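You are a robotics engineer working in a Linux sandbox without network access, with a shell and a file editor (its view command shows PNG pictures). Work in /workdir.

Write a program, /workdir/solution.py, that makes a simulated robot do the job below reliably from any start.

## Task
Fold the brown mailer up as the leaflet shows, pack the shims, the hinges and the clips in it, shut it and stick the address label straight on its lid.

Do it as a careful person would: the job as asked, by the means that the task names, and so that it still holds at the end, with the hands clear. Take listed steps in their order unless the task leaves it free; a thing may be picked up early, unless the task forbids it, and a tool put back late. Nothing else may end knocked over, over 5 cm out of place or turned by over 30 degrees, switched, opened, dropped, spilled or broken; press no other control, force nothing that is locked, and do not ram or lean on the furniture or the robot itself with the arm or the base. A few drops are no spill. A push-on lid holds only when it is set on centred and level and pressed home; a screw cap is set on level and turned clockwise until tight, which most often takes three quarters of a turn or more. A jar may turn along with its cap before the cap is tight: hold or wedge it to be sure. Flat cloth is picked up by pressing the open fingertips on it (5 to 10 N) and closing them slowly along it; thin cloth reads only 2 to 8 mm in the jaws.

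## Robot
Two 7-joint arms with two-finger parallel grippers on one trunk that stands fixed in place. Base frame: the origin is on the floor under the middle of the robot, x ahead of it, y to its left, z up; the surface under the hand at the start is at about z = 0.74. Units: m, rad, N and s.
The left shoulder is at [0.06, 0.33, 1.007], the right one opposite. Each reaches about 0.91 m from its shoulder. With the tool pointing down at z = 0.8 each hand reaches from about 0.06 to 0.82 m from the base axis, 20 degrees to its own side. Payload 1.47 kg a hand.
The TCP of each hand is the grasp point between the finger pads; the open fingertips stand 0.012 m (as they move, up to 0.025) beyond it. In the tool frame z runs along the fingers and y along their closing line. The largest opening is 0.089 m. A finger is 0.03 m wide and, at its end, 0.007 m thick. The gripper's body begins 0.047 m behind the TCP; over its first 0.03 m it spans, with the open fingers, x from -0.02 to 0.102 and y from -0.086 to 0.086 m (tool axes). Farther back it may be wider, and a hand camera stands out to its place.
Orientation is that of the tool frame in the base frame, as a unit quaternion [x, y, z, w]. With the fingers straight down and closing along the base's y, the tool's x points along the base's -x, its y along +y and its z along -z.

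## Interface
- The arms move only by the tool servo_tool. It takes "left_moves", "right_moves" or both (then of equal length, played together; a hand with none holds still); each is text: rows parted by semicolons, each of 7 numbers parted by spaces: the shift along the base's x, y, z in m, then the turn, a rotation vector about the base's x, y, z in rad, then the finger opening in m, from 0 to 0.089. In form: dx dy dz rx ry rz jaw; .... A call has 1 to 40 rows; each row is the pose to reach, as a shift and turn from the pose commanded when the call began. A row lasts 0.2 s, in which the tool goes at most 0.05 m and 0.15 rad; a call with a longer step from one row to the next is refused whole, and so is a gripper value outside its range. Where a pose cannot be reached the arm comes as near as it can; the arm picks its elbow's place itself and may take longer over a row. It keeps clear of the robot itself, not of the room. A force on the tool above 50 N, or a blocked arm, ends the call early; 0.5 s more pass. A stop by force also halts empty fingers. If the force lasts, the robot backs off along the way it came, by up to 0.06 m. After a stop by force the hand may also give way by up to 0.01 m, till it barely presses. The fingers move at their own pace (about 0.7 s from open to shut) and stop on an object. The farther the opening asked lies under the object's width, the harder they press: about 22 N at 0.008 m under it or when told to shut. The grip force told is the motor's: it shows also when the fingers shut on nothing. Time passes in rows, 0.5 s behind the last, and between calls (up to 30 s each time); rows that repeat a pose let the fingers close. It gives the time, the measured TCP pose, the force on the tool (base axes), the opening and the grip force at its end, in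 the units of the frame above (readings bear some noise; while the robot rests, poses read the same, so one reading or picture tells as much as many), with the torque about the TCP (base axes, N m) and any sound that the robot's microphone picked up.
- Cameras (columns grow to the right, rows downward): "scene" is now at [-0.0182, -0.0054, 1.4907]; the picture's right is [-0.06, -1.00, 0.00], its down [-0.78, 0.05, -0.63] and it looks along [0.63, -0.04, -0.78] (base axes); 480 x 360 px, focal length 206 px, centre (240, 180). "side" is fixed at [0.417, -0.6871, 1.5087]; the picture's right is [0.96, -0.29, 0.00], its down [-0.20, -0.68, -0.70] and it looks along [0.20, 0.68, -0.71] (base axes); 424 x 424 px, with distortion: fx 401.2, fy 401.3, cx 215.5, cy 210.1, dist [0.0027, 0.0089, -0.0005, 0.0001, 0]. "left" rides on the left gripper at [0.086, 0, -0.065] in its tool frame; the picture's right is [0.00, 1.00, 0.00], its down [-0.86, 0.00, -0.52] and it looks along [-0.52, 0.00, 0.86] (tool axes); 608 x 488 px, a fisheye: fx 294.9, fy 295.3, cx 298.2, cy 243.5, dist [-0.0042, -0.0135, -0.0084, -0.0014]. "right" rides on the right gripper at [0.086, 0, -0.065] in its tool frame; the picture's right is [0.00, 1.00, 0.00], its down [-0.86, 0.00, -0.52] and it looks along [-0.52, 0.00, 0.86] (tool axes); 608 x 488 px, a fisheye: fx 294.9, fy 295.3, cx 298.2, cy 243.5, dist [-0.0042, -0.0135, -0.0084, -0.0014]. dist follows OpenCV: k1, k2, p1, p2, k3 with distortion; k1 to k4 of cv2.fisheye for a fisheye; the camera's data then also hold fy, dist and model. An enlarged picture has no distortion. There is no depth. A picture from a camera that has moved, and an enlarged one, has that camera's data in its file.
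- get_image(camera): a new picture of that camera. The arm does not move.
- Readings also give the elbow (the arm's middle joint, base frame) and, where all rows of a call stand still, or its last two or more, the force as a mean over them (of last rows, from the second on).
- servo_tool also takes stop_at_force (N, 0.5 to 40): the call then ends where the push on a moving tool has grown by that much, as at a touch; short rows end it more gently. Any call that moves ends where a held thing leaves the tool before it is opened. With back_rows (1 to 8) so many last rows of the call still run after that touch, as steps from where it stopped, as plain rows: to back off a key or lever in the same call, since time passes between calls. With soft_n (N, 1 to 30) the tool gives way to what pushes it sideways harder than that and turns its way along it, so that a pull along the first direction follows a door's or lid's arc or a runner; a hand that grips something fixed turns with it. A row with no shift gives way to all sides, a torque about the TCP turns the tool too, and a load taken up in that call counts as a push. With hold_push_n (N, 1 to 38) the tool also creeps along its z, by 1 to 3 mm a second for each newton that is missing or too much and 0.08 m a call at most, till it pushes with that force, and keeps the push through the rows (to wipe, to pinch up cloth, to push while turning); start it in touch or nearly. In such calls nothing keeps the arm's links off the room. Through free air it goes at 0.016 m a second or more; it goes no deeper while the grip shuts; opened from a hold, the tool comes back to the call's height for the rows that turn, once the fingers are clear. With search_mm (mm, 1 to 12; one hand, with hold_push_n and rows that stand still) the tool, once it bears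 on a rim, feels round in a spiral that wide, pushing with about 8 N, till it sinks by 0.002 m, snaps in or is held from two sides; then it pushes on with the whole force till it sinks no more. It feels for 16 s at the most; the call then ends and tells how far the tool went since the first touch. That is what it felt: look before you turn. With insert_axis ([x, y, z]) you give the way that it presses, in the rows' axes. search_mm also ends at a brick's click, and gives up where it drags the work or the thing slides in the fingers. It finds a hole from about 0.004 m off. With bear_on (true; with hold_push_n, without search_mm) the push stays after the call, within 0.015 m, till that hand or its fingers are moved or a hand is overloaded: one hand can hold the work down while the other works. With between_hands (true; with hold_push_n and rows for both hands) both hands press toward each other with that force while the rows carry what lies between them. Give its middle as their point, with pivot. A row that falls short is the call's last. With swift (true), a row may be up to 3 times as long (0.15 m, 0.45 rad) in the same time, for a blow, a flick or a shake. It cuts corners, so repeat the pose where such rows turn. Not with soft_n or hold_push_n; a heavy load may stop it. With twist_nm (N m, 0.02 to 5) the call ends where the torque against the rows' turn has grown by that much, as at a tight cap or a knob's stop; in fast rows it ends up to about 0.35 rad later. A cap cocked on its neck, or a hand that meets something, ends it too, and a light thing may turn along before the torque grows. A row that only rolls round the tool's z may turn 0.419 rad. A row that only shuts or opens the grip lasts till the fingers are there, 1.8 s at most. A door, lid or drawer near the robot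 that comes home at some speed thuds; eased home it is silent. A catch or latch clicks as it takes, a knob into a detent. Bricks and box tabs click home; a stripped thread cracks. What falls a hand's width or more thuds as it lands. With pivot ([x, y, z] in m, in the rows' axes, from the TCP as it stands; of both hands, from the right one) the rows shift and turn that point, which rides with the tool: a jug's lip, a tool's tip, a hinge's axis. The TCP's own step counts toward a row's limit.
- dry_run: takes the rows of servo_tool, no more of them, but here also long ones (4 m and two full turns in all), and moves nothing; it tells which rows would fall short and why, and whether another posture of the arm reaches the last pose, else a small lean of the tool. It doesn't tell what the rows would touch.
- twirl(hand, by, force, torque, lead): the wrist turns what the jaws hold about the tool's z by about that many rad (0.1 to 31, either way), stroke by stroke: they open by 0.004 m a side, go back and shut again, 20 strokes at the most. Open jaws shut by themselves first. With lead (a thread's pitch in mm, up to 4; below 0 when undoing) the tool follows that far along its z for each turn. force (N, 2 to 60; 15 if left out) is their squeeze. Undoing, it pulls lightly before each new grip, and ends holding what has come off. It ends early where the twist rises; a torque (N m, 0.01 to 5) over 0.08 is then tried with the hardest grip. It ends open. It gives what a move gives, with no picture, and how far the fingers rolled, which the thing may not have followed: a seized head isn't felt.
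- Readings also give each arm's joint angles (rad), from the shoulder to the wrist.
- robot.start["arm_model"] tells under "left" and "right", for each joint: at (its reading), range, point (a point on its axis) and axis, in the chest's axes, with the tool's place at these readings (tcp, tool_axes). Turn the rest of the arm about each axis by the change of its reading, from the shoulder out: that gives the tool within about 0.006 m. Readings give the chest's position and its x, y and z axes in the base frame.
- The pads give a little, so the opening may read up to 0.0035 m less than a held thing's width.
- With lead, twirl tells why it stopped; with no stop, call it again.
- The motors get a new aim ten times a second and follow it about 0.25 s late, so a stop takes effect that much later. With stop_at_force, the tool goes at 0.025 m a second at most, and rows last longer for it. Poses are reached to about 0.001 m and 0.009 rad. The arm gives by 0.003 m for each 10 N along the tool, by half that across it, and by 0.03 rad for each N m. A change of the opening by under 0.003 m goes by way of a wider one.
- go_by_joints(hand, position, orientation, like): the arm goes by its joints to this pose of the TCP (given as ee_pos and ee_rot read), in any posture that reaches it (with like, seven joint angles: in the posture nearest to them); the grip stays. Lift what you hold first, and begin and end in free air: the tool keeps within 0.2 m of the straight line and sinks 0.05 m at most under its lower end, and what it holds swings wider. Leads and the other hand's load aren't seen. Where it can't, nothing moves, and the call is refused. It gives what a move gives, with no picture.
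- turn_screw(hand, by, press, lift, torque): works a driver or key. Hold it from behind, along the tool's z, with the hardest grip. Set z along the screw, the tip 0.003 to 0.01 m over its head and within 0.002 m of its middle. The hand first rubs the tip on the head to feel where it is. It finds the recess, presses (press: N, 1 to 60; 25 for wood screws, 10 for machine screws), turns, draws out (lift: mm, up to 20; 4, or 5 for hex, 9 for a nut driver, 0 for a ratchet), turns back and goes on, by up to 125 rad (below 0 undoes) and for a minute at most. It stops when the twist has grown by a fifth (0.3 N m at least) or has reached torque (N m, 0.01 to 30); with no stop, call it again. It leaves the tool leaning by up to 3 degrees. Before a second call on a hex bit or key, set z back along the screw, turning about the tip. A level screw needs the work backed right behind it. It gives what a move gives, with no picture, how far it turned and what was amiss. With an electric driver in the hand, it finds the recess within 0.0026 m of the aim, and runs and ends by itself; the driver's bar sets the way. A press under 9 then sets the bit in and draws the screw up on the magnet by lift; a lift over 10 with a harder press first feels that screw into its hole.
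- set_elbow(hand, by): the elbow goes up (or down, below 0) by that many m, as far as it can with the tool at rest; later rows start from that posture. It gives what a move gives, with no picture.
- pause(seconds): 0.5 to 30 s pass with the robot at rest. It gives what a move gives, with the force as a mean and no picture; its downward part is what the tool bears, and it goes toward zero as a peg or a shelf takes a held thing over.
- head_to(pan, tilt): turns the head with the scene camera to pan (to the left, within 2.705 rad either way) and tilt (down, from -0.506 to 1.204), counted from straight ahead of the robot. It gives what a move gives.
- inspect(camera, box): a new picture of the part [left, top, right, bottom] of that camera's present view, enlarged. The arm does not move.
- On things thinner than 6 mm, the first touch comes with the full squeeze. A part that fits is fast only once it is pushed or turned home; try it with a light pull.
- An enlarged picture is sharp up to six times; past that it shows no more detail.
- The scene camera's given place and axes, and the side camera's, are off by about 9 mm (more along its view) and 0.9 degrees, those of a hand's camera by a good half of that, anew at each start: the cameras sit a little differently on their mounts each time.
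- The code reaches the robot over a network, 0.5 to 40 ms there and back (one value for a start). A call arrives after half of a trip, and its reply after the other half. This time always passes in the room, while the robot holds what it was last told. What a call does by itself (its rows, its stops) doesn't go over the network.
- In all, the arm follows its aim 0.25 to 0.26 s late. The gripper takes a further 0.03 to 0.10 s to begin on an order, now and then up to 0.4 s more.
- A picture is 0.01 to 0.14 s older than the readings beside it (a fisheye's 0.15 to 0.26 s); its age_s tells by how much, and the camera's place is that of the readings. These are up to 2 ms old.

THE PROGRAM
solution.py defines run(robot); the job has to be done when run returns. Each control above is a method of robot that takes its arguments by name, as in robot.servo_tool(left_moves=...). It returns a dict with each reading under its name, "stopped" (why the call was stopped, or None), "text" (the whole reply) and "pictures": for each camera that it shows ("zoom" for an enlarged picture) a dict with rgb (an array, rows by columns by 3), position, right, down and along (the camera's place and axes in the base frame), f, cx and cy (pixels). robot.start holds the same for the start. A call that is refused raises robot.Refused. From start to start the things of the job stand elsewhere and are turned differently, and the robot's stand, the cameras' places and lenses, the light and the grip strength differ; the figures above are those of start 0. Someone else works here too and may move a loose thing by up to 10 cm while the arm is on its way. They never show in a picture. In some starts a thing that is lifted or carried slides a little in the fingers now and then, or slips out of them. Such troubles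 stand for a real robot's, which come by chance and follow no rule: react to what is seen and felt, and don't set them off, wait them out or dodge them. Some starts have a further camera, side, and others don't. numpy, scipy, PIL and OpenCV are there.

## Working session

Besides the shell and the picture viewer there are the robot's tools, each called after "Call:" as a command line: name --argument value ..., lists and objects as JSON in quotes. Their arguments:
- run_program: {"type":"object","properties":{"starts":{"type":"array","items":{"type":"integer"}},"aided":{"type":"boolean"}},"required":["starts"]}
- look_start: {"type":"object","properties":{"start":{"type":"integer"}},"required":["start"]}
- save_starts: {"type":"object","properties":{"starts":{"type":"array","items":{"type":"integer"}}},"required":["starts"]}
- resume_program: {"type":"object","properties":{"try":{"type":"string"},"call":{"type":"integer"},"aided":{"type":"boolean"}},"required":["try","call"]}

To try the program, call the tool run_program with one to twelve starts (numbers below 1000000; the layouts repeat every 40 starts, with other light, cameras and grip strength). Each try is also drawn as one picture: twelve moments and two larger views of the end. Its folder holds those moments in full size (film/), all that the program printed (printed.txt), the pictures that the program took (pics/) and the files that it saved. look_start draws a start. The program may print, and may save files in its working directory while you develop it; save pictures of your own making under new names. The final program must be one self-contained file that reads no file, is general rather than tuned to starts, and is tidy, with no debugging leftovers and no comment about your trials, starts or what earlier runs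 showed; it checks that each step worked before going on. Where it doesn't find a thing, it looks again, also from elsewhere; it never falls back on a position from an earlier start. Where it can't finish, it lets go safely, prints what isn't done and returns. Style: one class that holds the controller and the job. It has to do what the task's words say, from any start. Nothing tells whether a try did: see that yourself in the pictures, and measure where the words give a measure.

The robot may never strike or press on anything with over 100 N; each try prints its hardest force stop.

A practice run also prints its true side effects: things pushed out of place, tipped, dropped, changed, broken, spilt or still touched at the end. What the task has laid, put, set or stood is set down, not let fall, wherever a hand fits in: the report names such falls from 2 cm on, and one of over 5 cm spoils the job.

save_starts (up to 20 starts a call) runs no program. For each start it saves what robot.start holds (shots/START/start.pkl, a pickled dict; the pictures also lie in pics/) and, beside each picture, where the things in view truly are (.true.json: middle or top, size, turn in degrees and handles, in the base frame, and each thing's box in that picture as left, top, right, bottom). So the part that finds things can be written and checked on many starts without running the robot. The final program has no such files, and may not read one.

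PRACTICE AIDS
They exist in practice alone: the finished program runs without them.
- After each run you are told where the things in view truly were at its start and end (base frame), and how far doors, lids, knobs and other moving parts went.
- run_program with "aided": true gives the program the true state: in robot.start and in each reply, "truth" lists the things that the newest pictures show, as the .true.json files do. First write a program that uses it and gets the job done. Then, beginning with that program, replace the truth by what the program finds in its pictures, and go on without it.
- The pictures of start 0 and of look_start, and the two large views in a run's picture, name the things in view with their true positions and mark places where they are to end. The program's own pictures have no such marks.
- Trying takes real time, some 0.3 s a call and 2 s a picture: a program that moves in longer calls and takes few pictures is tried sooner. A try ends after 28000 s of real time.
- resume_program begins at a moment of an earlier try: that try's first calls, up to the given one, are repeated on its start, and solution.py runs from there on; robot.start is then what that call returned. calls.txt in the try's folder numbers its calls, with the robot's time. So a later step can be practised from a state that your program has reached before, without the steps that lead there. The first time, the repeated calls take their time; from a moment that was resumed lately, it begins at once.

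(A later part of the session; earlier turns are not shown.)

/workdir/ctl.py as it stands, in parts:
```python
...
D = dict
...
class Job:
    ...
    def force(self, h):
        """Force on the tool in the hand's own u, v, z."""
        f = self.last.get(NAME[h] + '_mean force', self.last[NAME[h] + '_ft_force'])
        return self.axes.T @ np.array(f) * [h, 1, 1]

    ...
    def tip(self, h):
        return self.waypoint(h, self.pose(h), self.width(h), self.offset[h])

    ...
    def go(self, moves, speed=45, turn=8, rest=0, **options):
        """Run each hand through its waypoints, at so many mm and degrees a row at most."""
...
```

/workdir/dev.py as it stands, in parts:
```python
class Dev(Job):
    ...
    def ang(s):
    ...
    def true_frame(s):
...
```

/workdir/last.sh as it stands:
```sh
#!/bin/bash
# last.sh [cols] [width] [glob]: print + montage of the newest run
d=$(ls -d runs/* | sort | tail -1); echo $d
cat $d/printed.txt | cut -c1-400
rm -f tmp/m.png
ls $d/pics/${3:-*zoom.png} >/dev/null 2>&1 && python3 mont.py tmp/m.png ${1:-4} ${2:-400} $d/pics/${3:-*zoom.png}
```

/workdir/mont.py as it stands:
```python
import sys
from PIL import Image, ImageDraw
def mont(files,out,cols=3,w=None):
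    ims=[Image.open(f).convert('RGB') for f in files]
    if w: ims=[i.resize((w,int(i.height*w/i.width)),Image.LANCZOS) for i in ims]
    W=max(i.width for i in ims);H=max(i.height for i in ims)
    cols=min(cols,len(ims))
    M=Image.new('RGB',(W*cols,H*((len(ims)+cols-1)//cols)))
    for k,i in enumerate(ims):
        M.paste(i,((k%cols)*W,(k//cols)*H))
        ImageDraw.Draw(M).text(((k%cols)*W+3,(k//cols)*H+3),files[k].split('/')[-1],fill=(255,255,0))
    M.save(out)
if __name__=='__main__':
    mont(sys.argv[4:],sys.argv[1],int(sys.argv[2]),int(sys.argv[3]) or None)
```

```bash
cd /workdir; ./last.sh 4 400 | head -16
```

```text
runs/035_start0
in t37 l 153.8 73.7 0.2 0 -0 0 F[1, 2, 3] J[0.1, 0.7, 0.4] b(-0,0 y0 t0)
in t37 r 154.1 -71.5 0.1 0 0 -0 F[2, -2, 2] J[0.0, 0.5, 0.2] b(-0,0 y0 t0)
moved t39 l 152.4 72.3 -0.1 0 0 0 F[-4, 1, 4] J[0.1, 0.6, 0.2] b(1,-0 y0 t0)
moved t39 r 154.0 -72.2 0.0 0 0 -0 F[1, 1, 3] J[-0.0, 0.5, 0.5] b(1,-0 y0 t0)
free t40  b(1,-0 y0 t0)
press t50 r 0.4 108.5 2.6 0 -0 1 F[0, 1, 23] J[-0.0, 0.9, 0.6] b(-0,-0 y0 t0)
touch t55 l -20.4 -127.4 -0.6 -176 0 -0 F[0, -4, 0] J[-0.2, 0.5, -2.1] b(-0,-0 y0 t0)
yaw t58 l -21.0 -127.6 10.4 -181 -12 -1 F[0, -9, 0] J[0.2, 0.3, -2.6] b(-0,1 y0 t3) B=3
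swung t61 l -21.3 -5.2 164.9 -181 -25 14 F[1, -2, 2] J[0.6, 0.4, -3.1] b(-0,26 y0 t56) B=56 F=39
   ! [] stopped in row 5 (right hand): the held thing left the tool; the comma []
press t71 r 202.9 -0.4 4.6 90 -10 1 F[-2, -3, 24] J[0.5, 0.5, 1.5] b(1,-0 y0 t0) F=19 B=17
   ! [] stopped in row 9 (right hand): the force on the tool passed its limit  []
Traceback (most recent call last):
```

```bash
cd /workdir && ls && cat build.sh && cat ctl.py
```

```text
build.sh
ctl.py
dev.py
e1.py
fold.py
last.sh
lay.py
lib.py
lib_old.py
mont.py
pics
runs
shots
solution.py
start0
steps.py
tmp
vis.py
#!/bin/bash
cat ctl.py $(ls see.py move.py 2>/dev/null) fold.py $(ls rest.py 2>/dev/null) dev.py $1 > solution.py
import re

import cv2
import numpy as np
from scipy.spatial.transform import Rotation as Rot

L, R = -1, 1
NAME = {L: 'left', R: 'right'}
TABLE = 740.0
KEYS = ('u', 'v', 'z', 'a', 'lu', 'lv', 'w', 'ox', 'oy')
D = dict


def sind(a):
    return np.sin(np.radians(a))


def cosd(a):
    return np.cos(np.radians(a))


def turned(x=0, y=0, z=0):
    """Rotation matrix of a rotation vector in degrees."""
    return Rot.from_rotvec(np.radians([x, y, z])).as_matrix()


def between(a, b):
    """Rotation vector (rad) that takes orientation a to b."""
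    return Rot.from_matrix(b @ a.T).as_rotvec()


def wrap(a, low=-180, span=360):
    return (a - low) % span + low


def steps(a, b, size):
    return np.linspace(a, b, int(np.ceil(abs(b - a) / size)) + 1)


def tip_length(w):
    """How far the fingertips stand beyond the TCP at opening w."""
    return np.sqrt(55 ** 2 - (w / 2 - 9) ** 2) - 30


class Trouble(Exception):
    """A step did not work."""


class Job:
    def __init__(self, robot):
        self.robot = robot
        self.last = robot.start
        self.cmd = {h: self.pose(h) for h in NAME}
        self.jaw = {h: float(np.clip(self.width(h), 0, 89)) for h in NAME}
        self.offset = {h: (0, 0) for h in NAME}
        self.pressing = {}
        self.frame((0, 0, -90))

    # ------------------------------------------------------------ controller

    def pose(self, h):
        return (1000 * np.array(self.last[NAME[h] + '_ee_pos']),
                Rot.from_quat(self.last[NAME[h] + '_ee_rot']).as_matrix())

    def width(self, h):
        return 1000 * self.last[NAME[h] + '_gripper_width']

    def force(self, h):
        """Force on the tool in the hand's own u, v, z."""
        f = self.last.get(NAME[h] + '_mean force', self.last[NAME[h] + '_ft_force'])
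        return self.axes.T @ np.array(f) * [h, 1, 1]

    def frame(self, place):
        """Count waypoints from this (x, y, yaw) on the table."""
        self.place = np.array(place, float)
        self.origin = np.array([place[0], place[1], TABLE])
        self.axes = turned(z=place[2])

    def point(self, u, v, z):
        return self.origin + self.axes @ [u, v, z]

    def tool(self, h, p):
        u, v, z, a, lu, lv, w, ox, oy = p
        rot = self.axes @ turned(lv, -h * lu) @ turned(z=-90 - h * a) @ np.diag([-1., 1, -1])
        return self.point(h * u, v, z) - rot @ [ox, h * oy, tip_length(w)], rot

    def waypoint(self, h, pose, w, offset):
        """The inverse of tool."""
        rot = self.axes.T @ pose[1]
        axis = np.cross([0, 0, -1], rot[:, 2])
        size = np.linalg.norm(axis)
        lean = np.degrees(axis / max(size, 1e-9) * np.arctan2(size, -rot[2, 2]))
        x = turned(*-lean) @ rot[:, 0]
        a = wrap(np.degrees(np.arctan2(h * x[0], x[1])), -205 + h * wrap(self.place[2] + 90))
        q = self.axes.T @ (pose[0] - self.origin) + rot @ [offset[0], h * offset[1], tip_length(w)]
        return np.array([h * q[0], q[1], q[2], a, -h * lean[1], lean[0], w, *offset])

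    def tip(self, h):
        return self.waypoint(h, self.pose(h), self.width(h), self.offset[h])

    def legs(self, h, ways):
        now, out = self.waypoint(h, self.cmd[h], self.jaw[h], self.offset[h]), []
        for way in ways:
            a = now.copy()
            a[7:] = way.get('ox', now[7]), way.get('oy', now[8])
            a[:3] = self.waypoint(h, self.tool(h, now), now[6], a[7:])[:3]
            now = np.array([way.get(k, a[i]) + way.get('d' + k, 0) for i, k in enumerate(KEYS)], float)
            out.append((a, now))
        self.offset[h] = tuple(now[7:])
        return out

    def go(self, moves, speed=45, turn=8, rest=0, **options):
        """Run each hand through its waypoints, at so many mm and degrees a row at most."""
        moves = {h: [m] if isinstance(m, dict) else list(m) for h, m in moves.items()}
        count = max(map(len, moves.values()))
        legs = {h: self.legs(h, m + [{}] * (count - len(m))) for h, m in moves.items()}
        rows, jaw = {h: [] for h in legs}, dict(self.jaw)
        for k in range(count):
            n = 1
            for h in legs:
                a, b = legs[h][k]
                poses = [self.tool(h, a + (b - a) * t) for t in np.linspace(0, 1, 9)]
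                for p, q in zip(poses, poses[1:]):
                    n = max(n, 8 * np.linalg.norm(q[0] - p[0]) / speed,
                            8 * np.degrees(np.linalg.norm(between(p[1], q[1]))) / turn)
            n = int(np.ceil(n - 1e-3))
            for h in legs:
                a, b = legs[h][k]
                for i in range(1, n + 1):
                    p = a + (b - a) * i / n
                    if i == n or min(abs(p[6] - jaw[h]), abs(p[6] - b[6])) >= 3.2:
                        jaw[h] = p[6]
                    rows[h].append((*self.tool(h, p), jaw[h]))
        return self.play({h: r + r[-1:] * rest for h, r in rows.items()}, **options)

    def play(self, rows, **options):
        """Send absolute rows (position, orientation, opening) to the servo."""
        while any(rows.values()):
            gap = int(max(max(np.linalg.norm(r[0][0] - self.cmd[h][0]) / 48,
                              np.linalg.norm(between(self.cmd[h][1], r[0][1])) / 0.146) for h, r in rows.items()))
            for h, r in rows.items():
                p, rot = self.cmd[h]
                turn = np.degrees(between(rot, r[0][1]))
                r[:0] = [(p + (r[0][0] - p) * t, turned(*turn * t) @ rot, r[0][2])
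                         for t in np.arange(1, gap + 1) / (gap + 1)]
            n = 0
            while n < 40 and all(n < len(r) and np.linalg.norm(between(self.cmd[h][1], r[n][1])) < 2.9
                                 for h, r in rows.items()):
                n += 1
            text = {NAME[h] + '_moves': '; '.join(
                ' '.join('%.5f' % x for x in [*(p - self.cmd[h][0]) / 1000, *between(self.cmd[h][1], rot), w / 1000])
                for p, rot, w in r[:n]) for h, r in rows.items()}
            self.last = self.robot.servo_tool(**text, **options)
            why = self.last['stopped'] or ''
            short = [line for line in self.last['text'].split('\n') if 'out of reach' in line]
            if why:
                row = re.search(r'row (\d+)', why)
                n = min(n, int(row.group(1))) if row else n
            self.heard(why, short)
            for h, r in rows.items():
                free = np.linalg.norm(self.force(h)) < 1.8 and n == len(r)
                self.cmd[h] = self.pose(h) if why or short or free else r[n - 1][:2]
                self.jaw[h] = r[n - 1][2]
            if short or why and 'held thing' not in why:
                raise Trouble('a move was cut short: ' + (why or short[0]))
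            rows = {h: r[n - bool(why):] for h, r in rows.items()}

    def heard(self, why, short):
        pass

    def home(self):
        quat = Rot.from_matrix(np.diag([1., -1, -1])).as_quat().tolist()
        for h in NAME:
            self.last = self.robot.go_by_joints(hand=NAME[h], position=[0.42, -h * 0.25, 1.0], orientation=quat,
                                                like=[0.6, 0, -0.3, 2.1, 0, 1.1, 0.4])
            self.cmd[h] = self.pose(h)
```

```bash
cd /workdir && cat fold.py dev.py e1.py && cat last.sh
```

```text
    # ------------------------------------------------------------ pressing and lifting card

    def deeper(self, h, u, v, depth):
        """The aim that presses straight down: a loaded arm gives way outward from its shoulder."""
        d = self.axes.T @ (np.array([60, -330 * h, TABLE]) - self.point(h * u, v, 0))
        d = d[:2] / np.linalg.norm(d[:2]) * 0.43 * depth
        return D(u=u + h * d[0], v=v + d[1])

    def press(self, h, depth=18, **at):
        """Hold the flat card down with the fingertips."""
        z = 3 + 15 * sind(abs(at.get('lu', 0)))
        self.go({h: [D(z=max(self.tip(h)[2], 45)), D({'lu': 0, 'lv': 0, **at}, ox=0, oy=0), D(z=z + 14)]})
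        self.go({h: [D(z=z + 7), D(z=z + 3), D(z=z)]
                 + [D(self.deeper(h, at['u'], at['v'], d), z=z - d) for d in (2, depth)]}, speed=5)
        self.pressing[h] = D(u=at['u'], v=at['v'], z=z)
        self.note('press', h)

    def let_go(self, h, z=60):
        self.go({h: [self.pressing.pop(h), D(dz=4), D(dz=10), D(z=z)]}, speed=20)

    def follow(self, h, path, **options):
        """Run a path whose u, v, z count from its first point, which is where the hand aims now."""
        self.go({h: [{**{k: x for k, x in b.items() if k not in 'uvz'}, **{'d' + k: b[k] - a[k] for k in 'uvz' if k in b}}
                     for a, b in zip(path, path[1:])]}, **options)

    def peel(self, h, edge, out, a, w, length, bias):
        """Lift a free edge off the table. One finger bears on the edge and raises it by friction,
        while the hand rolls and turns the other finger in below it."""
        edge, out = np.array(edge, float), np.array(out, float)
        face = -15 * np.sign(out @ [sind(a), cosd(a)])
        across = -np.array([cosd(a), -sind(a)]) * np.sign(-face)
        half, lift = w / 2 + 3.3, 12
        start = edge - across * half + 4 * out
        self.go({h: [D(u=start[0], v=start[1], z=40, a=a + 4.5, lu=0, lv=0, w=w, ox=face, oy=-np.sign(face) * half), D(z=3)]})
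        self.go({h: D(z=0.1)}, speed=1.5)
        before = self.force(h)[:2] @ out
        for i in range(8):
            step = -out * (1.3 if i else 2)
            self.go({h: D(du=step[0], dv=step[1], z=0.1)}, speed=1.5)
            if self.force(h)[:2] @ out - before > 2.2:
                break
        else:
            raise Trouble('the edge of the card was not felt')
        self.note('touch', h)
        roll = -across * np.degrees(np.arcsin((lift - 2.5) / (2 * half + 3)))
        path = [D(u=bias * out[0], v=bias * out[1], z=0)]
        for z in (0, 0, 0, 2, 4, 7, lift):
            back, lean = -out * z * z / 2 / length, roll * max(0, z - 2.5) / (lift - 2.5)
            path.append(D(u=back[0], v=back[1], z=z, lu=lean[0], lv=lean[1]))
        self.follow(h, path + [D(path[-1], a=a - 1)], turn=5)
        self.note('yaw', h)
        return roll

    # ------------------------------------------------------------ folding

    def crease_first(self, h):
        """With the back wall held flat, swing the front edge up: both long creases take a set."""
        self.go({-h: D(u=0, v=108, z=45, a=0, lu=0, lv=0, w=50, ox=0, oy=0), h: D(u=0, v=-150, z=60, a=-175, lu=0, lv=0, w=36, ox=0, oy=0)})
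        self.press(-h, u=0, v=108, a=0, w=50, depth=20)
        roll = self.peel(h, (0, -127.3), (0, -1), -180, 36, 183, 2.5)
        path = []
        for back in steps(3, 54, 4):
            both = back + np.interp(back, [3, 10, 25, 45, 66], [1, 8, 20, 32, 40])
            path.append(D(v=np.interp(back, [3, 15], [0, 1.5]) - 111 * cosd(back) - 72 * cosd(both),
                          z=111 * sind(back) + 72 * sind(both),
                          lu=np.interp(back, [3, 40], [roll[0], -25]), lv=np.interp(back, [20, 54], [0, 14])))
        self.follow(h, path)
        self.note('swung', h)
        self.go({h: [D(dv=-60, dz=-10), D(v=-170, z=110)]})
        self.let_go(-h)

    def crease_hard(self, h, u, sign, reach):
        """Press a wall that lies folded to 138 degrees further down, so that it will stand upright."""
        at = lambda t: (sign * (55.5 + 65 * cosd(t) + 1.5 * sind(t)) + reach, 1.5 + 65 * sind(t) - 1.5 * cosd(t))
        aim = lambda t, depth: D(self.deeper(h, u, at(t)[0], depth), z=at(t)[1] - depth)
        depth = 15
        self.go({h: [aim(142, 5), aim(148, 11), aim(156, depth)]}, speed=7)
        for _ in range(4):
            self.note('hard', h)
            missing = self.tip(h)[2] - at(155)[1]
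            if missing < 1 or np.linalg.norm(self.force(h)) > 38:
                break
            depth += min(missing, 4)
            self.go({h: aim(156, depth)}, speed=7)
        self.go({h: [aim(150, 4), aim(145, 0), aim(136, 0)]}, speed=10)

    def raise_back(self, h):
        arc = lambda t: D(u=55, v=55.5 + 205 * cosd(t) + 15 * sind(t), z=205 * sind(t) - 15 * cosd(t), lu=-50, ox=0)
        slide = lambda s, lean: D(u=np.interp(lean, [0, 50], [40, 65]), v=62 + s * cosd(137), z=3 + s * sind(137), lu=-lean, ox=-15)
        self.go({h: [D(u=125, v=250, z=90, a=-90, lu=-50, lv=0, w=0, ox=0, oy=0), D(z=16), D(u=55)]})
        self.note('ramp', h)
        self.go({h: [arc(t) for t in steps(12, 134, 9)] + [slide(170, 45), slide(65, 0)]})
        self.crease_hard(h, 40, 1, 6.5)
        self.go({h: [slide(170, 45)] + [arc(t) for t in steps(134, 100, 9) ] + [arc(t) for t in steps(94, 76, 4.5)] + [D(u=200)]})

    def raise_front(self, h):
        def arc(t):
            if t < 90:
                return D(v=-55.5 - 72 * cosd(t), z=max(72 * sind(t) - 12, 3), lv=np.interp(t, [30, 70], [15, 0]))
            return D(v=-55.5 - 64 * cosd(t), z=64 * sind(t) + 2)
        self.go({h: [D(u=100, v=-150, z=100, lu=0), D(u=-65, v=-140, z=60, a=-180, lu=0, lv=15, w=0, ox=-15, oy=0), D(z=8)]
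                 + [arc(t) for t in steps(20, 138, 8)]})
        self.crease_hard(h, -65, -1, 0)
        self.go({h: [arc(t) for t in (126, 116, 108, 100, 94, 88, 82, 76)] + [D(v=-110, z=100)]})

    def fold_ear(self, h, sign):
        """Sweep an ear round its crease with the leaning fingers, far past the right angle."""
        at = lambda u, m, dz=0: D(u=u, v=sign * (57 - m), z=26 + dz)
        self.go({h: [D(at(190, -48, 60), a=-180, lu=-50, lv=0, w=0, ox=0, oy=0), at(130, -48), at(132, 8), at(118, 33), at(100, 46)]})
        self.go({h: [D(at(80, 45, 4), lu=-44), D(at(66, 40, 4), lu=-40)]})
        self.note('ear', h)
        self.go({h: [at(72, 50, 4), D(at(100, 64, 8), lu=-50), at(125, 68, 12), at(190, 68, 65)]})

    def roll_side(self, h):
        roll = self.peel(h, (248.5, 0), (1, 0), -90, 52, 150, 1.5)
        path = []
        for k in np.arange(0, 5.1, 0.25):
            outer, top = (np.interp(k, range(6), x) for x in ([4, 10, 30, 60, 88, 90], [1, 6, 20, 35, 45, 80]))
            both = outer + top
            r = 78 - np.interp(both, [40, 90, 130, 170], [0, 8, 18, 30])
            path.append(D(u=72 * cosd(outer) + r * cosd(both), lv=roll[1] * np.interp(both, [5, 40], [1, 0]),
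                          z=72 * sind(outer) + r * sind(both) - np.interp(both, [5, 40, 90, 110], [0, 10, 5, 0])))
        self.follow(h, path)
        self.note('over', h)
        self.go({h: [D(u=75, z=120), D(u=130, z=135), D(u=190, z=140)]})
        self.note('rest', h)
        at = lambda u, z, w, lean: D(u=u, z=z, w=w, lu=-lean, oy=w / 2)
        self.go({h: [D(at(180, 135, 80, 15), v=0, a=-180, lv=0, ox=0), D(z=105)]})
        for way in [at(110, 112, 80, 15), at(58, 105, 75, 18), at(54, 78, 56, 18), at(56, 52, 46, 8), at(62, 36, 39, 0), at(78, 34, 22, 0), at(94, 34, 0, 0)]:
            self.go({h: way}, rest=1)
            self.note('roll w%.1f' % self.width(h), h)


class Dev(Job):
    cams = {}
    def heard(s, why, short):
        snd = [l for l in s.last['text'].split('\n') if 'sound' in l or 'click' in l or 'heard' in l]
        if snd or why or short: print('   !', snd, why[:70], [x[:220] for x in short])
    def T(s): return {t['name']: t for t in s.last.get('truth', [])}
    def ang(s):
        out = []
        for n, t in s.T().items():
            if n == 'brown mailer':
                d = s.axes.T @ (1000*np.array(t['centre']) - s.origin)
                out.append('b(%.0f,%.0f y%.0f t%s)' % (*d[:2], wrap(t['yaw'] - s.place[2]), t['tilt']))
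            elif 'mailer' in n and abs(t.get('now', 0)) > 2.5:
                out.append(''.join(w[:2] if w in ('inner', 'outer', 'top', 'wing', 'lid', 'tuck') else w[0].upper() for w in n.split()[2:] if w != 'wall') + '=%.0f' % t['now'])
        return ' '.join(out)
    def note(s, t, h=None):
        x = '' if h is None else '%s %s F%s J%s' % (NAME[h][0], ' '.join('%.0f' % v if i > 2 else '%.1f' % v for i, v in enumerate(s.tip(h)[:6])), np.round(s.force(h)).astype(int).tolist(), np.round(s.last[NAME[h] + '_joint angles'][4:], 1).tolist())
        print('%s t%.0f' % (t, s.last['clock']), x, s.ang())
    def zoom(s, pt, size, cam='side'):
        if cam not in s.cams: s.cams[cam] = s.robot.start['pictures'].get(cam) or s.robot.get_image(camera=cam)['pictures'][cam]
        d = s.cams[cam]
        q = np.array([d['right'], d['down'], d['along']]) @ (s.point(*pt) / 1000 - np.array(d['position']))
        x, y = d['f']*q[0]/q[2] + d['cx'], d['f']*q[1]/q[2] + d['cy']; w = d['f']*size/2000/q[2]
        s.last = {**s.last, 'truth': s.robot.inspect(camera=cam, box=[int(x-w), int(y-w), int(x+w), int(y+w)]).get('truth', [])}
    def true_frame(s):
        T = s.T(); m = T['brown mailer']; c = 1000*np.array(m['centre'][:2]); a = m['yaw']
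        K = {'inner wall': 212.5, 'wall top': 173.8, 'outer wall': 134.4}; A = [(0, 0)]; B = [c]
        for h in NAME:
            for k, u in K.items():
                t = T.get('brown mailer %s %s' % (NAME[h], k))
                if t and t['centre'][2] < 0.7435: A.append((h*u, 0)); B.append(1000*np.array(t['centre'][:2]))
        A = np.array(A, float); B = np.array(B)
        if len(A) > 3:
            a0, b0 = A - A.mean(0), B - B.mean(0)
            a = np.degrees(np.arctan2((a0[:, 0]*b0[:, 1] - a0[:, 1]*b0[:, 0]).sum(), (a0*b0).sum()))
            c = B.mean(0) - turned(z=a)[:2, :2] @ A.mean(0)
        s.frame((*c, a))
    def true_place(s, n):
        t = s.T()[n]; return np.array([1000*t['centre'][0], 1000*t['centre'][1], t['yaw']])
def run(robot):
    s=Dev(robot); s.true_frame(); start=s.place.copy()
    P={L:np.array([145+8,56.6+15.5,-1.8,0,0,0,0,0,0]),R:np.array([145+8,-56.6-15.5,-1.8,0,0,0,0,0,0])}
    way=lambda h,g,z: D(u=P[h][0]+g,v=P[h][1]+np.sign(P[h][1])*g,z=z,a=0,w=0)
    s.go({h:[way(h,6,50),way(h,6,4)] for h in NAME}); s.go({h:[way(h,6,-1.8),way(h,0,-1.8)] for h in NAME},speed=2.5); s.note('in',L); s.note('in',R)
    goal=np.array([495,30,-90]); rows={L:[],R:[]}
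    for t in np.linspace(0,1,9)[1:]:
        s.frame(start+(goal-start)*t)
        for h in NAME: rows[h].append((*s.tool(h,P[h]),0))
    s.play(rows); s.note('moved',L); s.note('moved',R)
    s.go({h:[way(h,3,1),way(h,3,70)] for h in NAME}); s.zoom((0,0,0),600); s.note('free'); s.true_frame()
    s.crease_first(L)
    s.press(R,u=203,v=0,a=90,w=76,lu=-10,depth=15)
    s.go({L:D(u=150,v=60,z=140,a=-120,lu=-30,lv=0,ox=0,oy=0)})
    s.raise_back(L); s.zoom((0,0,50),500); s.note('back')
    s.fold_ear(L,1); s.raise_front(L); s.zoom((0,0,50),500); s.note('front'); s.fold_ear(L,-1); s.zoom((0,0,50),500); s.note('ears')
    s.let_go(R,100); s.zoom((0,0,50),500); s.true_frame()
    s.press(L,u=203,v=0,a=90,w=76,lu=-10,depth=15)
    s.go({R:D(u=200,v=-40,z=110,a=-90,lu=-20)})
    s.fold_ear(R,-1); s.fold_ear(R,1); s.zoom((0,0,50),500); s.note('ears')
#!/bin/bash
# last.sh [cols] [width] [glob]: print + montage of the newest run
d=$(ls -d runs/* | sort | tail -1); echo $d
cat $d/printed.txt | cut -c1-400
rm -f tmp/m.png
ls $d/pics/${3:-*zoom.png} >/dev/null 2>&1 && python3 mont.py tmp/m.png ${1:-4} ${2:-400} $d/pics/${3:-*zoom.png}
```

```bash
cd /workdir && ls runs && cat runs/035_start0/printed.txt | cut -c1-300 && tail -15 runs/035_start0/calls.txt | cut -c1-400 && ls runs/035_start0 runs/035_start0/*/
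```

```text
003_start0
004_start0
005_start0
006_start0
007_start0
008_start0
009_start0
010_start0
010_start17
010_start9
011_start0
012_start0
013_start0
014_start0
015_start14
015_start19
015_start23
015_start31
015_start34
015_start5
016_start0
017_start0
018_start0
019_start0
020_start0
021_start0
022_start0
023_start0
024_start0
025_start0
026_start0
027_start0
028_start0
029_start0
030_start0
031_start0
032_start0
033_start0
034_start0
035_start0
in t37 l 153.8 73.7 0.2 0 -0 0 F[1, 2, 3] J[0.1, 0.7, 0.4] b(-0,0 y0 t0)
in t37 r 154.1 -71.5 0.1 0 0 -0 F[2, -2, 2] J[0.0, 0.5, 0.2] b(-0,0 y0 t0)
moved t39 l 152.4 72.3 -0.1 0 0 0 F[-4, 1, 4] J[0.1, 0.6, 0.2] b(1,-0 y0 t0)
moved t39 r 154.0 -72.2 0.0 0 0 -0 F[1, 1, 3] J[-0.0, 0.5, 0.5] b(1,-0 y0 t0)
free t40  b(1,-0 y0 t0)
press t50 r 0.4 108.5 2.6 0 -0 1 F[0, 1, 23] J[-0.0, 0.9, 0.6] b(-0,-0 y0 t0)
touch t55 l -20.4 -127.4 -0.6 -176 0 -0 F[0, -4, 0] J[-0.2, 0.5, -2.1] b(-0,-0 y0 t0)
yaw t58 l -21.0 -127.6 10.4 -181 -12 -1 F[0, -9, 0] J[0.2, 0.3, -2.6] b(-0,1 y0 t3) B=3
swung t61 l -21.3 -5.2 164.9 -181 -25 14 F[1, -2, 2] J[0.6, 0.4, -3.1] b(-0,26 y0 t56) B=56 F=39
   ! [] stopped in row 5 (right hand): the held thing left the tool; the comma []
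press t71 r 202.9 -0.4 4.6 90 -10 1 F[-2, -3, 24] J[0.5, 0.5, 1.5] b(1,-0 y0 t0) F=19 B=17
   ! [] stopped in row 9 (right hand): the force on the tool passed its limit  []
Traceback (most recent call last):
  File "solution.py", line 364, in run
    s.raise_back(L); s.zoom((0,0,50),500); s.note('back')
    ~~~~~~~~~~~~^^^
  File "solution.py", line 267, in raise_back
    self.go({h: [D(u=125, v=250, z=90, a=-90, lu=-50, lv=0, w=0, ox=0, oy=0), D(z=16), D(u=55)]})
    ~~~~~~~^^^^^^^^^^^^^^^^^^^^^^^^^^^^^^^^^^^^^^^^^^^^^^^^^^^^^^^^^^^^^^^^^^^^^^^^^^^^^^^^^^^^^^
  File "solution.py", line 134, in go
    return self.play({h: r + r[-1:] * rest for h, r in rows.items()}, **options)
           ~~~~~~~~~^^^^^^^^^^^^^^^^^^^^^^^^^^^^^^^^^^^^^^^^^^^^^^^^^^^^^^^^^^^^
  File "solution.py", line 165, in play
    raise Trouble('a move was cut short: ' + (why or short[0]))
<run_path>.Trouble: a move was cut short: stopped in row 9 (right hand): the force on the tool passed its limit at 50 N (the readings are from after the stop); the commanded pose is now the measured one
28 50.8 s servo_tool
29 51.9 s servo_tool
30 52.8 s servo_tool
31 53.5 s servo_tool
32 54.4 s servo_tool
33 55.1 s servo_tool
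34 57.6 s servo_tool
35 60.8 s servo_tool
36 62.4 s servo_tool
37 63.8 s servo_tool
38 64.9 s servo_tool
39 68.2 s servo_tool
40 70.8 s servo_tool
41 73.2 s servo_tool
42 75.8 s servo_tool
runs/035_start0:
calls.txt
film
film.png
pics
printed.txt
solution.py

runs/035_start0/film/:
00_0s.png
01_8s.png
02_14s.png
03_19s.png
04_24s.png
05_31s.png
06_45s.png
07_51s.png
08_58s.png
09_64s.png
10_71s.png
11_76s.png

runs/035_start0/pics/:
029_side.json
029_side.png
030_zoom.json
030_zoom.png
```

View /workdir/start0/pics/000_side.png

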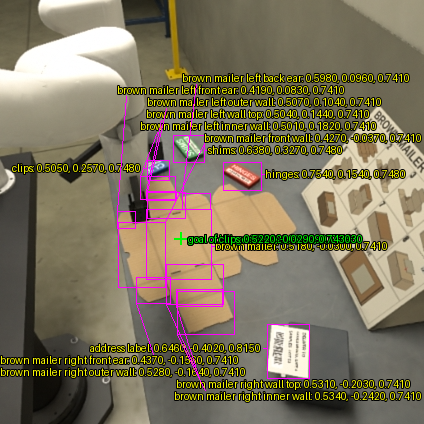

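```bash
cd /workdir && python3 mont.py tmp/m.png 2 600 runs/035_start0/film/10_71s.png runs/035_start0/film/11_76s.png
```

```text
(no output)
```

View /workdir/tmp/m.png

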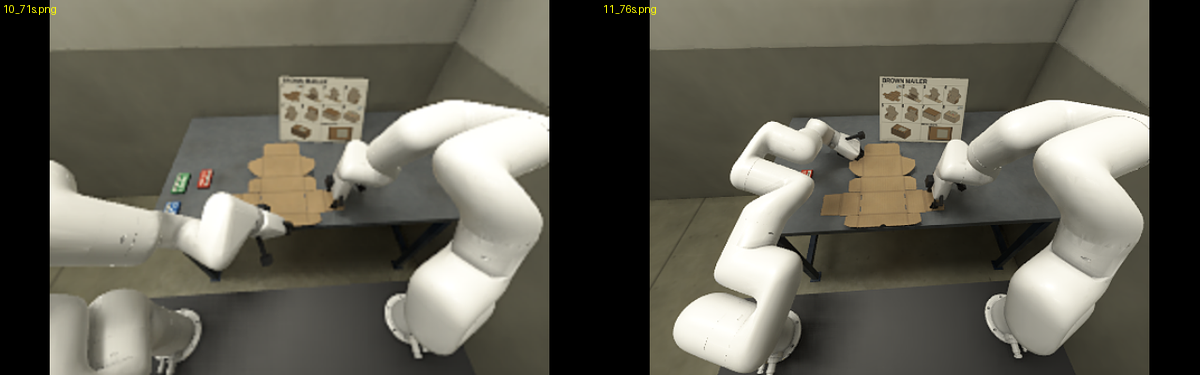

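```bash
cd /workdir && cat > e2.py <<'EOF'
def run(robot):
    s=Dev(robot); s.true_frame()
    print(s.last['text'][:900])
    for i in range(4):
        s.last=robot.pause(seconds=1.0); print(np.round(s.force(R),1), np.round(s.tip(R)[:6],1), s.last['right_moment'])
    ways=[D(u=150,v=60,z=140,a=-120,lu=-30,lv=0,ox=0,oy=0), D(u=140,v=120,z=120,a=-110,lu=-35), D(u=130,v=190,z=100,a=-100,lu=-45), D(u=125, v=250, z=90, a=-90, lu=-50, lv=0, w=0, ox=0, oy=0), D(z=16), D(u=55)]
    for w in ways:
        try: s.go({L:w})
        except Trouble as e: print(s.last['text'][:1200])
        print(np.round(s.force(R),1), np.round(s.tip(R)[:6],1), s.last['right_moment'], s.ang())
EOF
./build.sh e2.py
```

```text
(no output)
```

Call:
resume_program --try "035_start0" --call 40 --aided true

```text
start 0: the program ran to its end; ended at 84 s after 10 calls; force stops 0; side effects: parcel right inner is still touched; parcel flap is still touched; parcel left dust is still touched; picture: runs/036_start0/film.png
truly, at the start (base frame, m): brown mailer middle [0.518, -0.03, 0.741], turned -86.0 degrees; shims middle [0.638, 0.327, 0.748], turned 102.0 degrees; brown mailer inside top [0.522, -0.029, 0.743], turned -86.0 degrees; hinges middle [0.754, 0.154, 0.748], turned -61.0 degrees; clips middle [0.505, 0.257, 0.748], turned -161.0 degrees; address label middle [0.646, -0.402, 0.815], turned -117.0 degrees; brown mailer left inner wall middle [0.501, 0.182, 0.741], turned to 0.0 degrees (shut 90.0, open 0.0); brown mailer left wall top middle [0.504, 0.144, 0.741], turned to 0.0 degrees (shut 90.0, open 0.0); brown mailer left outer wall middle [0.507, 0.104, 0.741], turned to -0.0 degrees (shut 90.0, open 0.0); brown mailer left front ear middle [0.419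, 0.083, 0.741], turned to -0.0 degrees (shut 90.0, open 0.0); brown mailer right front ear middle [0.437, -0.156, 0.741], turned to -0.0 degrees (shut 90.0, open 0.0); brown mailer left back ear middle [0.598, 0.096, 0.741], turned to 0.0 degrees (shut 90.0, open 0.0); brown mailer right outer wall middle [0.528, -0.164, 0.741], turned to -0.0 degrees (shut 90.0, open 0.0); brown mailer right wall top middle [0.531, -0.203, 0.741], turned to 0.0 degrees (shut 90.0, open 0.0); brown mailer front wall middle [0.427, -0.037, 0.741], turned to 0.0 degrees (shut 90.0, open 0.0); brown mailer right inner wall middle [0.534, -0.242, 0.741], turned to 0.0 degrees (shut 90.0, open 0.0)
truly, at the end (base frame, m): brown mailer middle [0.496, 0.028, 0.742], turned -91.0 degrees; shims middle [0.619, 0.471, 0.748], turned 180.0 degrees; brown mailer inside top [0.5, 0.028, 0.743], turned -91.0 degrees; hinges middle [0.638, 0.371, 0.748], turned 0.0 degrees; clips middle [0.47, 0.47, 0.748], turned -178.0 degrees; address label middle [0.646, -0.402, 0.815], turned -117.0 degrees; brown mailer right inner wall middle [0.494, -0.184, 0.741], turned to 0.4 degrees (shut 90.0, open 0.0); brown mailer right wall top middle [0.495, -0.146, 0.741], turned to -0.4 degrees (shut 90.0, open 0.0); brown mailer right outer wall middle [0.495, -0.106, 0.741], turned to 0.0 degrees (shut 90.0, open 0.0); brown mailer left lid wing middle [0.673, 0.14, 0.776], turned to -1.8 degrees (shut 90.0, open 0.0); brown mailer tuck flap middle [0.756, 0.026, 0.8], turned to 0.0 degrees (shut 90.0, open 0.0); brown mailer lid middle [0.673, 0.027, 0.776], turned to -0.7 degrees (shut 90.0, open 0.0); brown mailer right back ear middle [0.584, -0.092, 0.751], turned to 0.1 degrees (shut 90.0, open 0.0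); brown mailer right front ear middle [0.407, -0.091, 0.753], turned to 0.0 degrees (shut 90.0, open 0.0); brown mailer left back ear middle [0.586, 0.147, 0.751], turned to 0.1 degrees (shut 90.0, open 0.0); brown mailer back wall middle [0.586, 0.027, 0.752], turned to 16.4 degrees (shut 90.0, open 0.0)
truly, parts that move: brown mailer left inner wall turns from 90 (shut) to 0 (open) degrees: 0 at the start, 0 to 0 on the way, -0 at the end; brown mailer left wall top turns from 90 (shut) to 0 (open) degrees: 0 at the start, 0 to 0 on the way, 0 at the end; brown mailer left outer wall turns from 90 (shut) to 0 (open) degrees: -0 at the start, -0 to 1 on the way, 0.3 at the end; brown mailer left front ear turns from 90 (shut) to 0 (open) degrees: -0 at the start, -0 to -0 on the way, 0 at the end; brown mailer right front ear turns from 90 (shut) to 0 (open) degrees: -0 at the start, -0 to -0 on the way, 0 at the end; brown mailer left back ear turns from 90 (shut) to 0 (open) degrees: 0 at the start, 0 to 0.1 on the way, 0.1 at the end; brown mailer right outer wall turns from 90 (shut) to 0 (open) degrees: -0 at the start, -0 to 2.1 on the way, 0 at the end; brown mailer right wall top turns from 90 (shut) to 0 (open) degrees: 0 at the start, -0.4 to 0 on the way, -0.4 at the end
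clock: 70.7
left_ee_pos: [0.3066, 0.0365, 0.8585]
left_ee_rot: [0.011, 0.969, -0.215, 0.122]
left_ft_force: [0.3, 0.3, -1.2]
left_moment: [0.0, -0.03, -0.01]
left_gripper_width: 0.0362
left_gripper_force: 0.0
left_joint angles: [1.208, -0.309, -0.368, 2.92, 0.145, 0.024, -2.482]
left_elbow: [0.0633, 0.3753, 1.3]
right_ee_pos: [0.4944, -0.1767, 0.7596]
right_ee_rot: [-0.703, 0.706, 0.056, 0.069]
right_ft_force: [-1.6, 1.9, 21.4]
right_moment: [-0.2, 0.06, -0.11]
right_gripper_width: 0.0811
right_gripper_force: 10.3
right_joint angles: [0.466, 0.332, -0.152, 2.321, 0.485, 0.466, 1.468]
right_elbow: [0.1925, -0.2744, 1.2657]
right joints allow a turn about the tool's z of: [1.92, -5.585]
chest position: [-0.0003, 0.0002, 1.0069]
chest axes: [[1.0, 0.0, 0.0004], [0.0, 1.0, -0.0002], [-0.0004, 0.0002, 1.0]]
head pan, tilt: [-0.065, 0.892]
[-2.4 -1.7 21.3] [ 2.027e+02  2.000e-01  4.800e+00  9.000e+01 -1.010e+01  1.000e+00] [-0.27, 0.05, -0.1]
[-2.2 -1.7 21.6] [ 2.027e+02  2.000e-01  4.800e+00  9.000e+01 -1.010e+01  1.000e+00] [-0.26, 0.03, -0.09]
[-2.3 -1.6 21.2] [ 2.027e+02  2.000e-01  4.800e+00  9.000e+01 -1.010e+01  1.000e+00] [-0.23, 0.03, -0.07]
[-2.1 -2.  21.7] [ 2.027e+02  2.000e-01  4.800e+00  9.000e+01 -1.010e+01  1.000e+00] [-0.21, 0.02, -0.08]
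[-2.  -2.3 23. ] [ 2.027e+02  2.000e-01  4.700e+00  9.000e+01 -1.010e+01  1.000e+00] [-0.22, 0.05, -0.07] b(-0,-0 y0 t0)
[-1.4 -1.3 21.4] [ 2.027e+02  2.000e-01  4.700e+00  9.000e+01 -1.010e+01  1.000e+00] [-0.25, 0.05, -0.07] b(-0,-0 y0 t0)
[-1.7 -3.  22.2] [ 2.027e+02  2.000e-01  4.700e+00  9.000e+01 -1.010e+01  1.000e+00] [-0.24, 0.07, -0.04] b(-0,-0 y0 t0)
[-1.1 -2.1 21.5] [ 2.027e+02  2.000e-01  4.700e+00  9.000e+01 -1.010e+01  1.000e+00] [-0.22, 0.05, -0.08] b(-0,-0 y0 t0)
[-2.7 -2.2 21.6] [ 2.027e+02  2.000e-01  4.700e+00  9.000e+01 -1.010e+01  1.000e+00] [-0.22, 0.04, -0.08] b(-0,-0 y0 t0)
[-2.2 -1.8 20.7] [203.2   0.3   4.6  90.2 -10.1   1.1] [-0.2, 0.06, -0.1] b(1,1 y-1 t0) B=16
```

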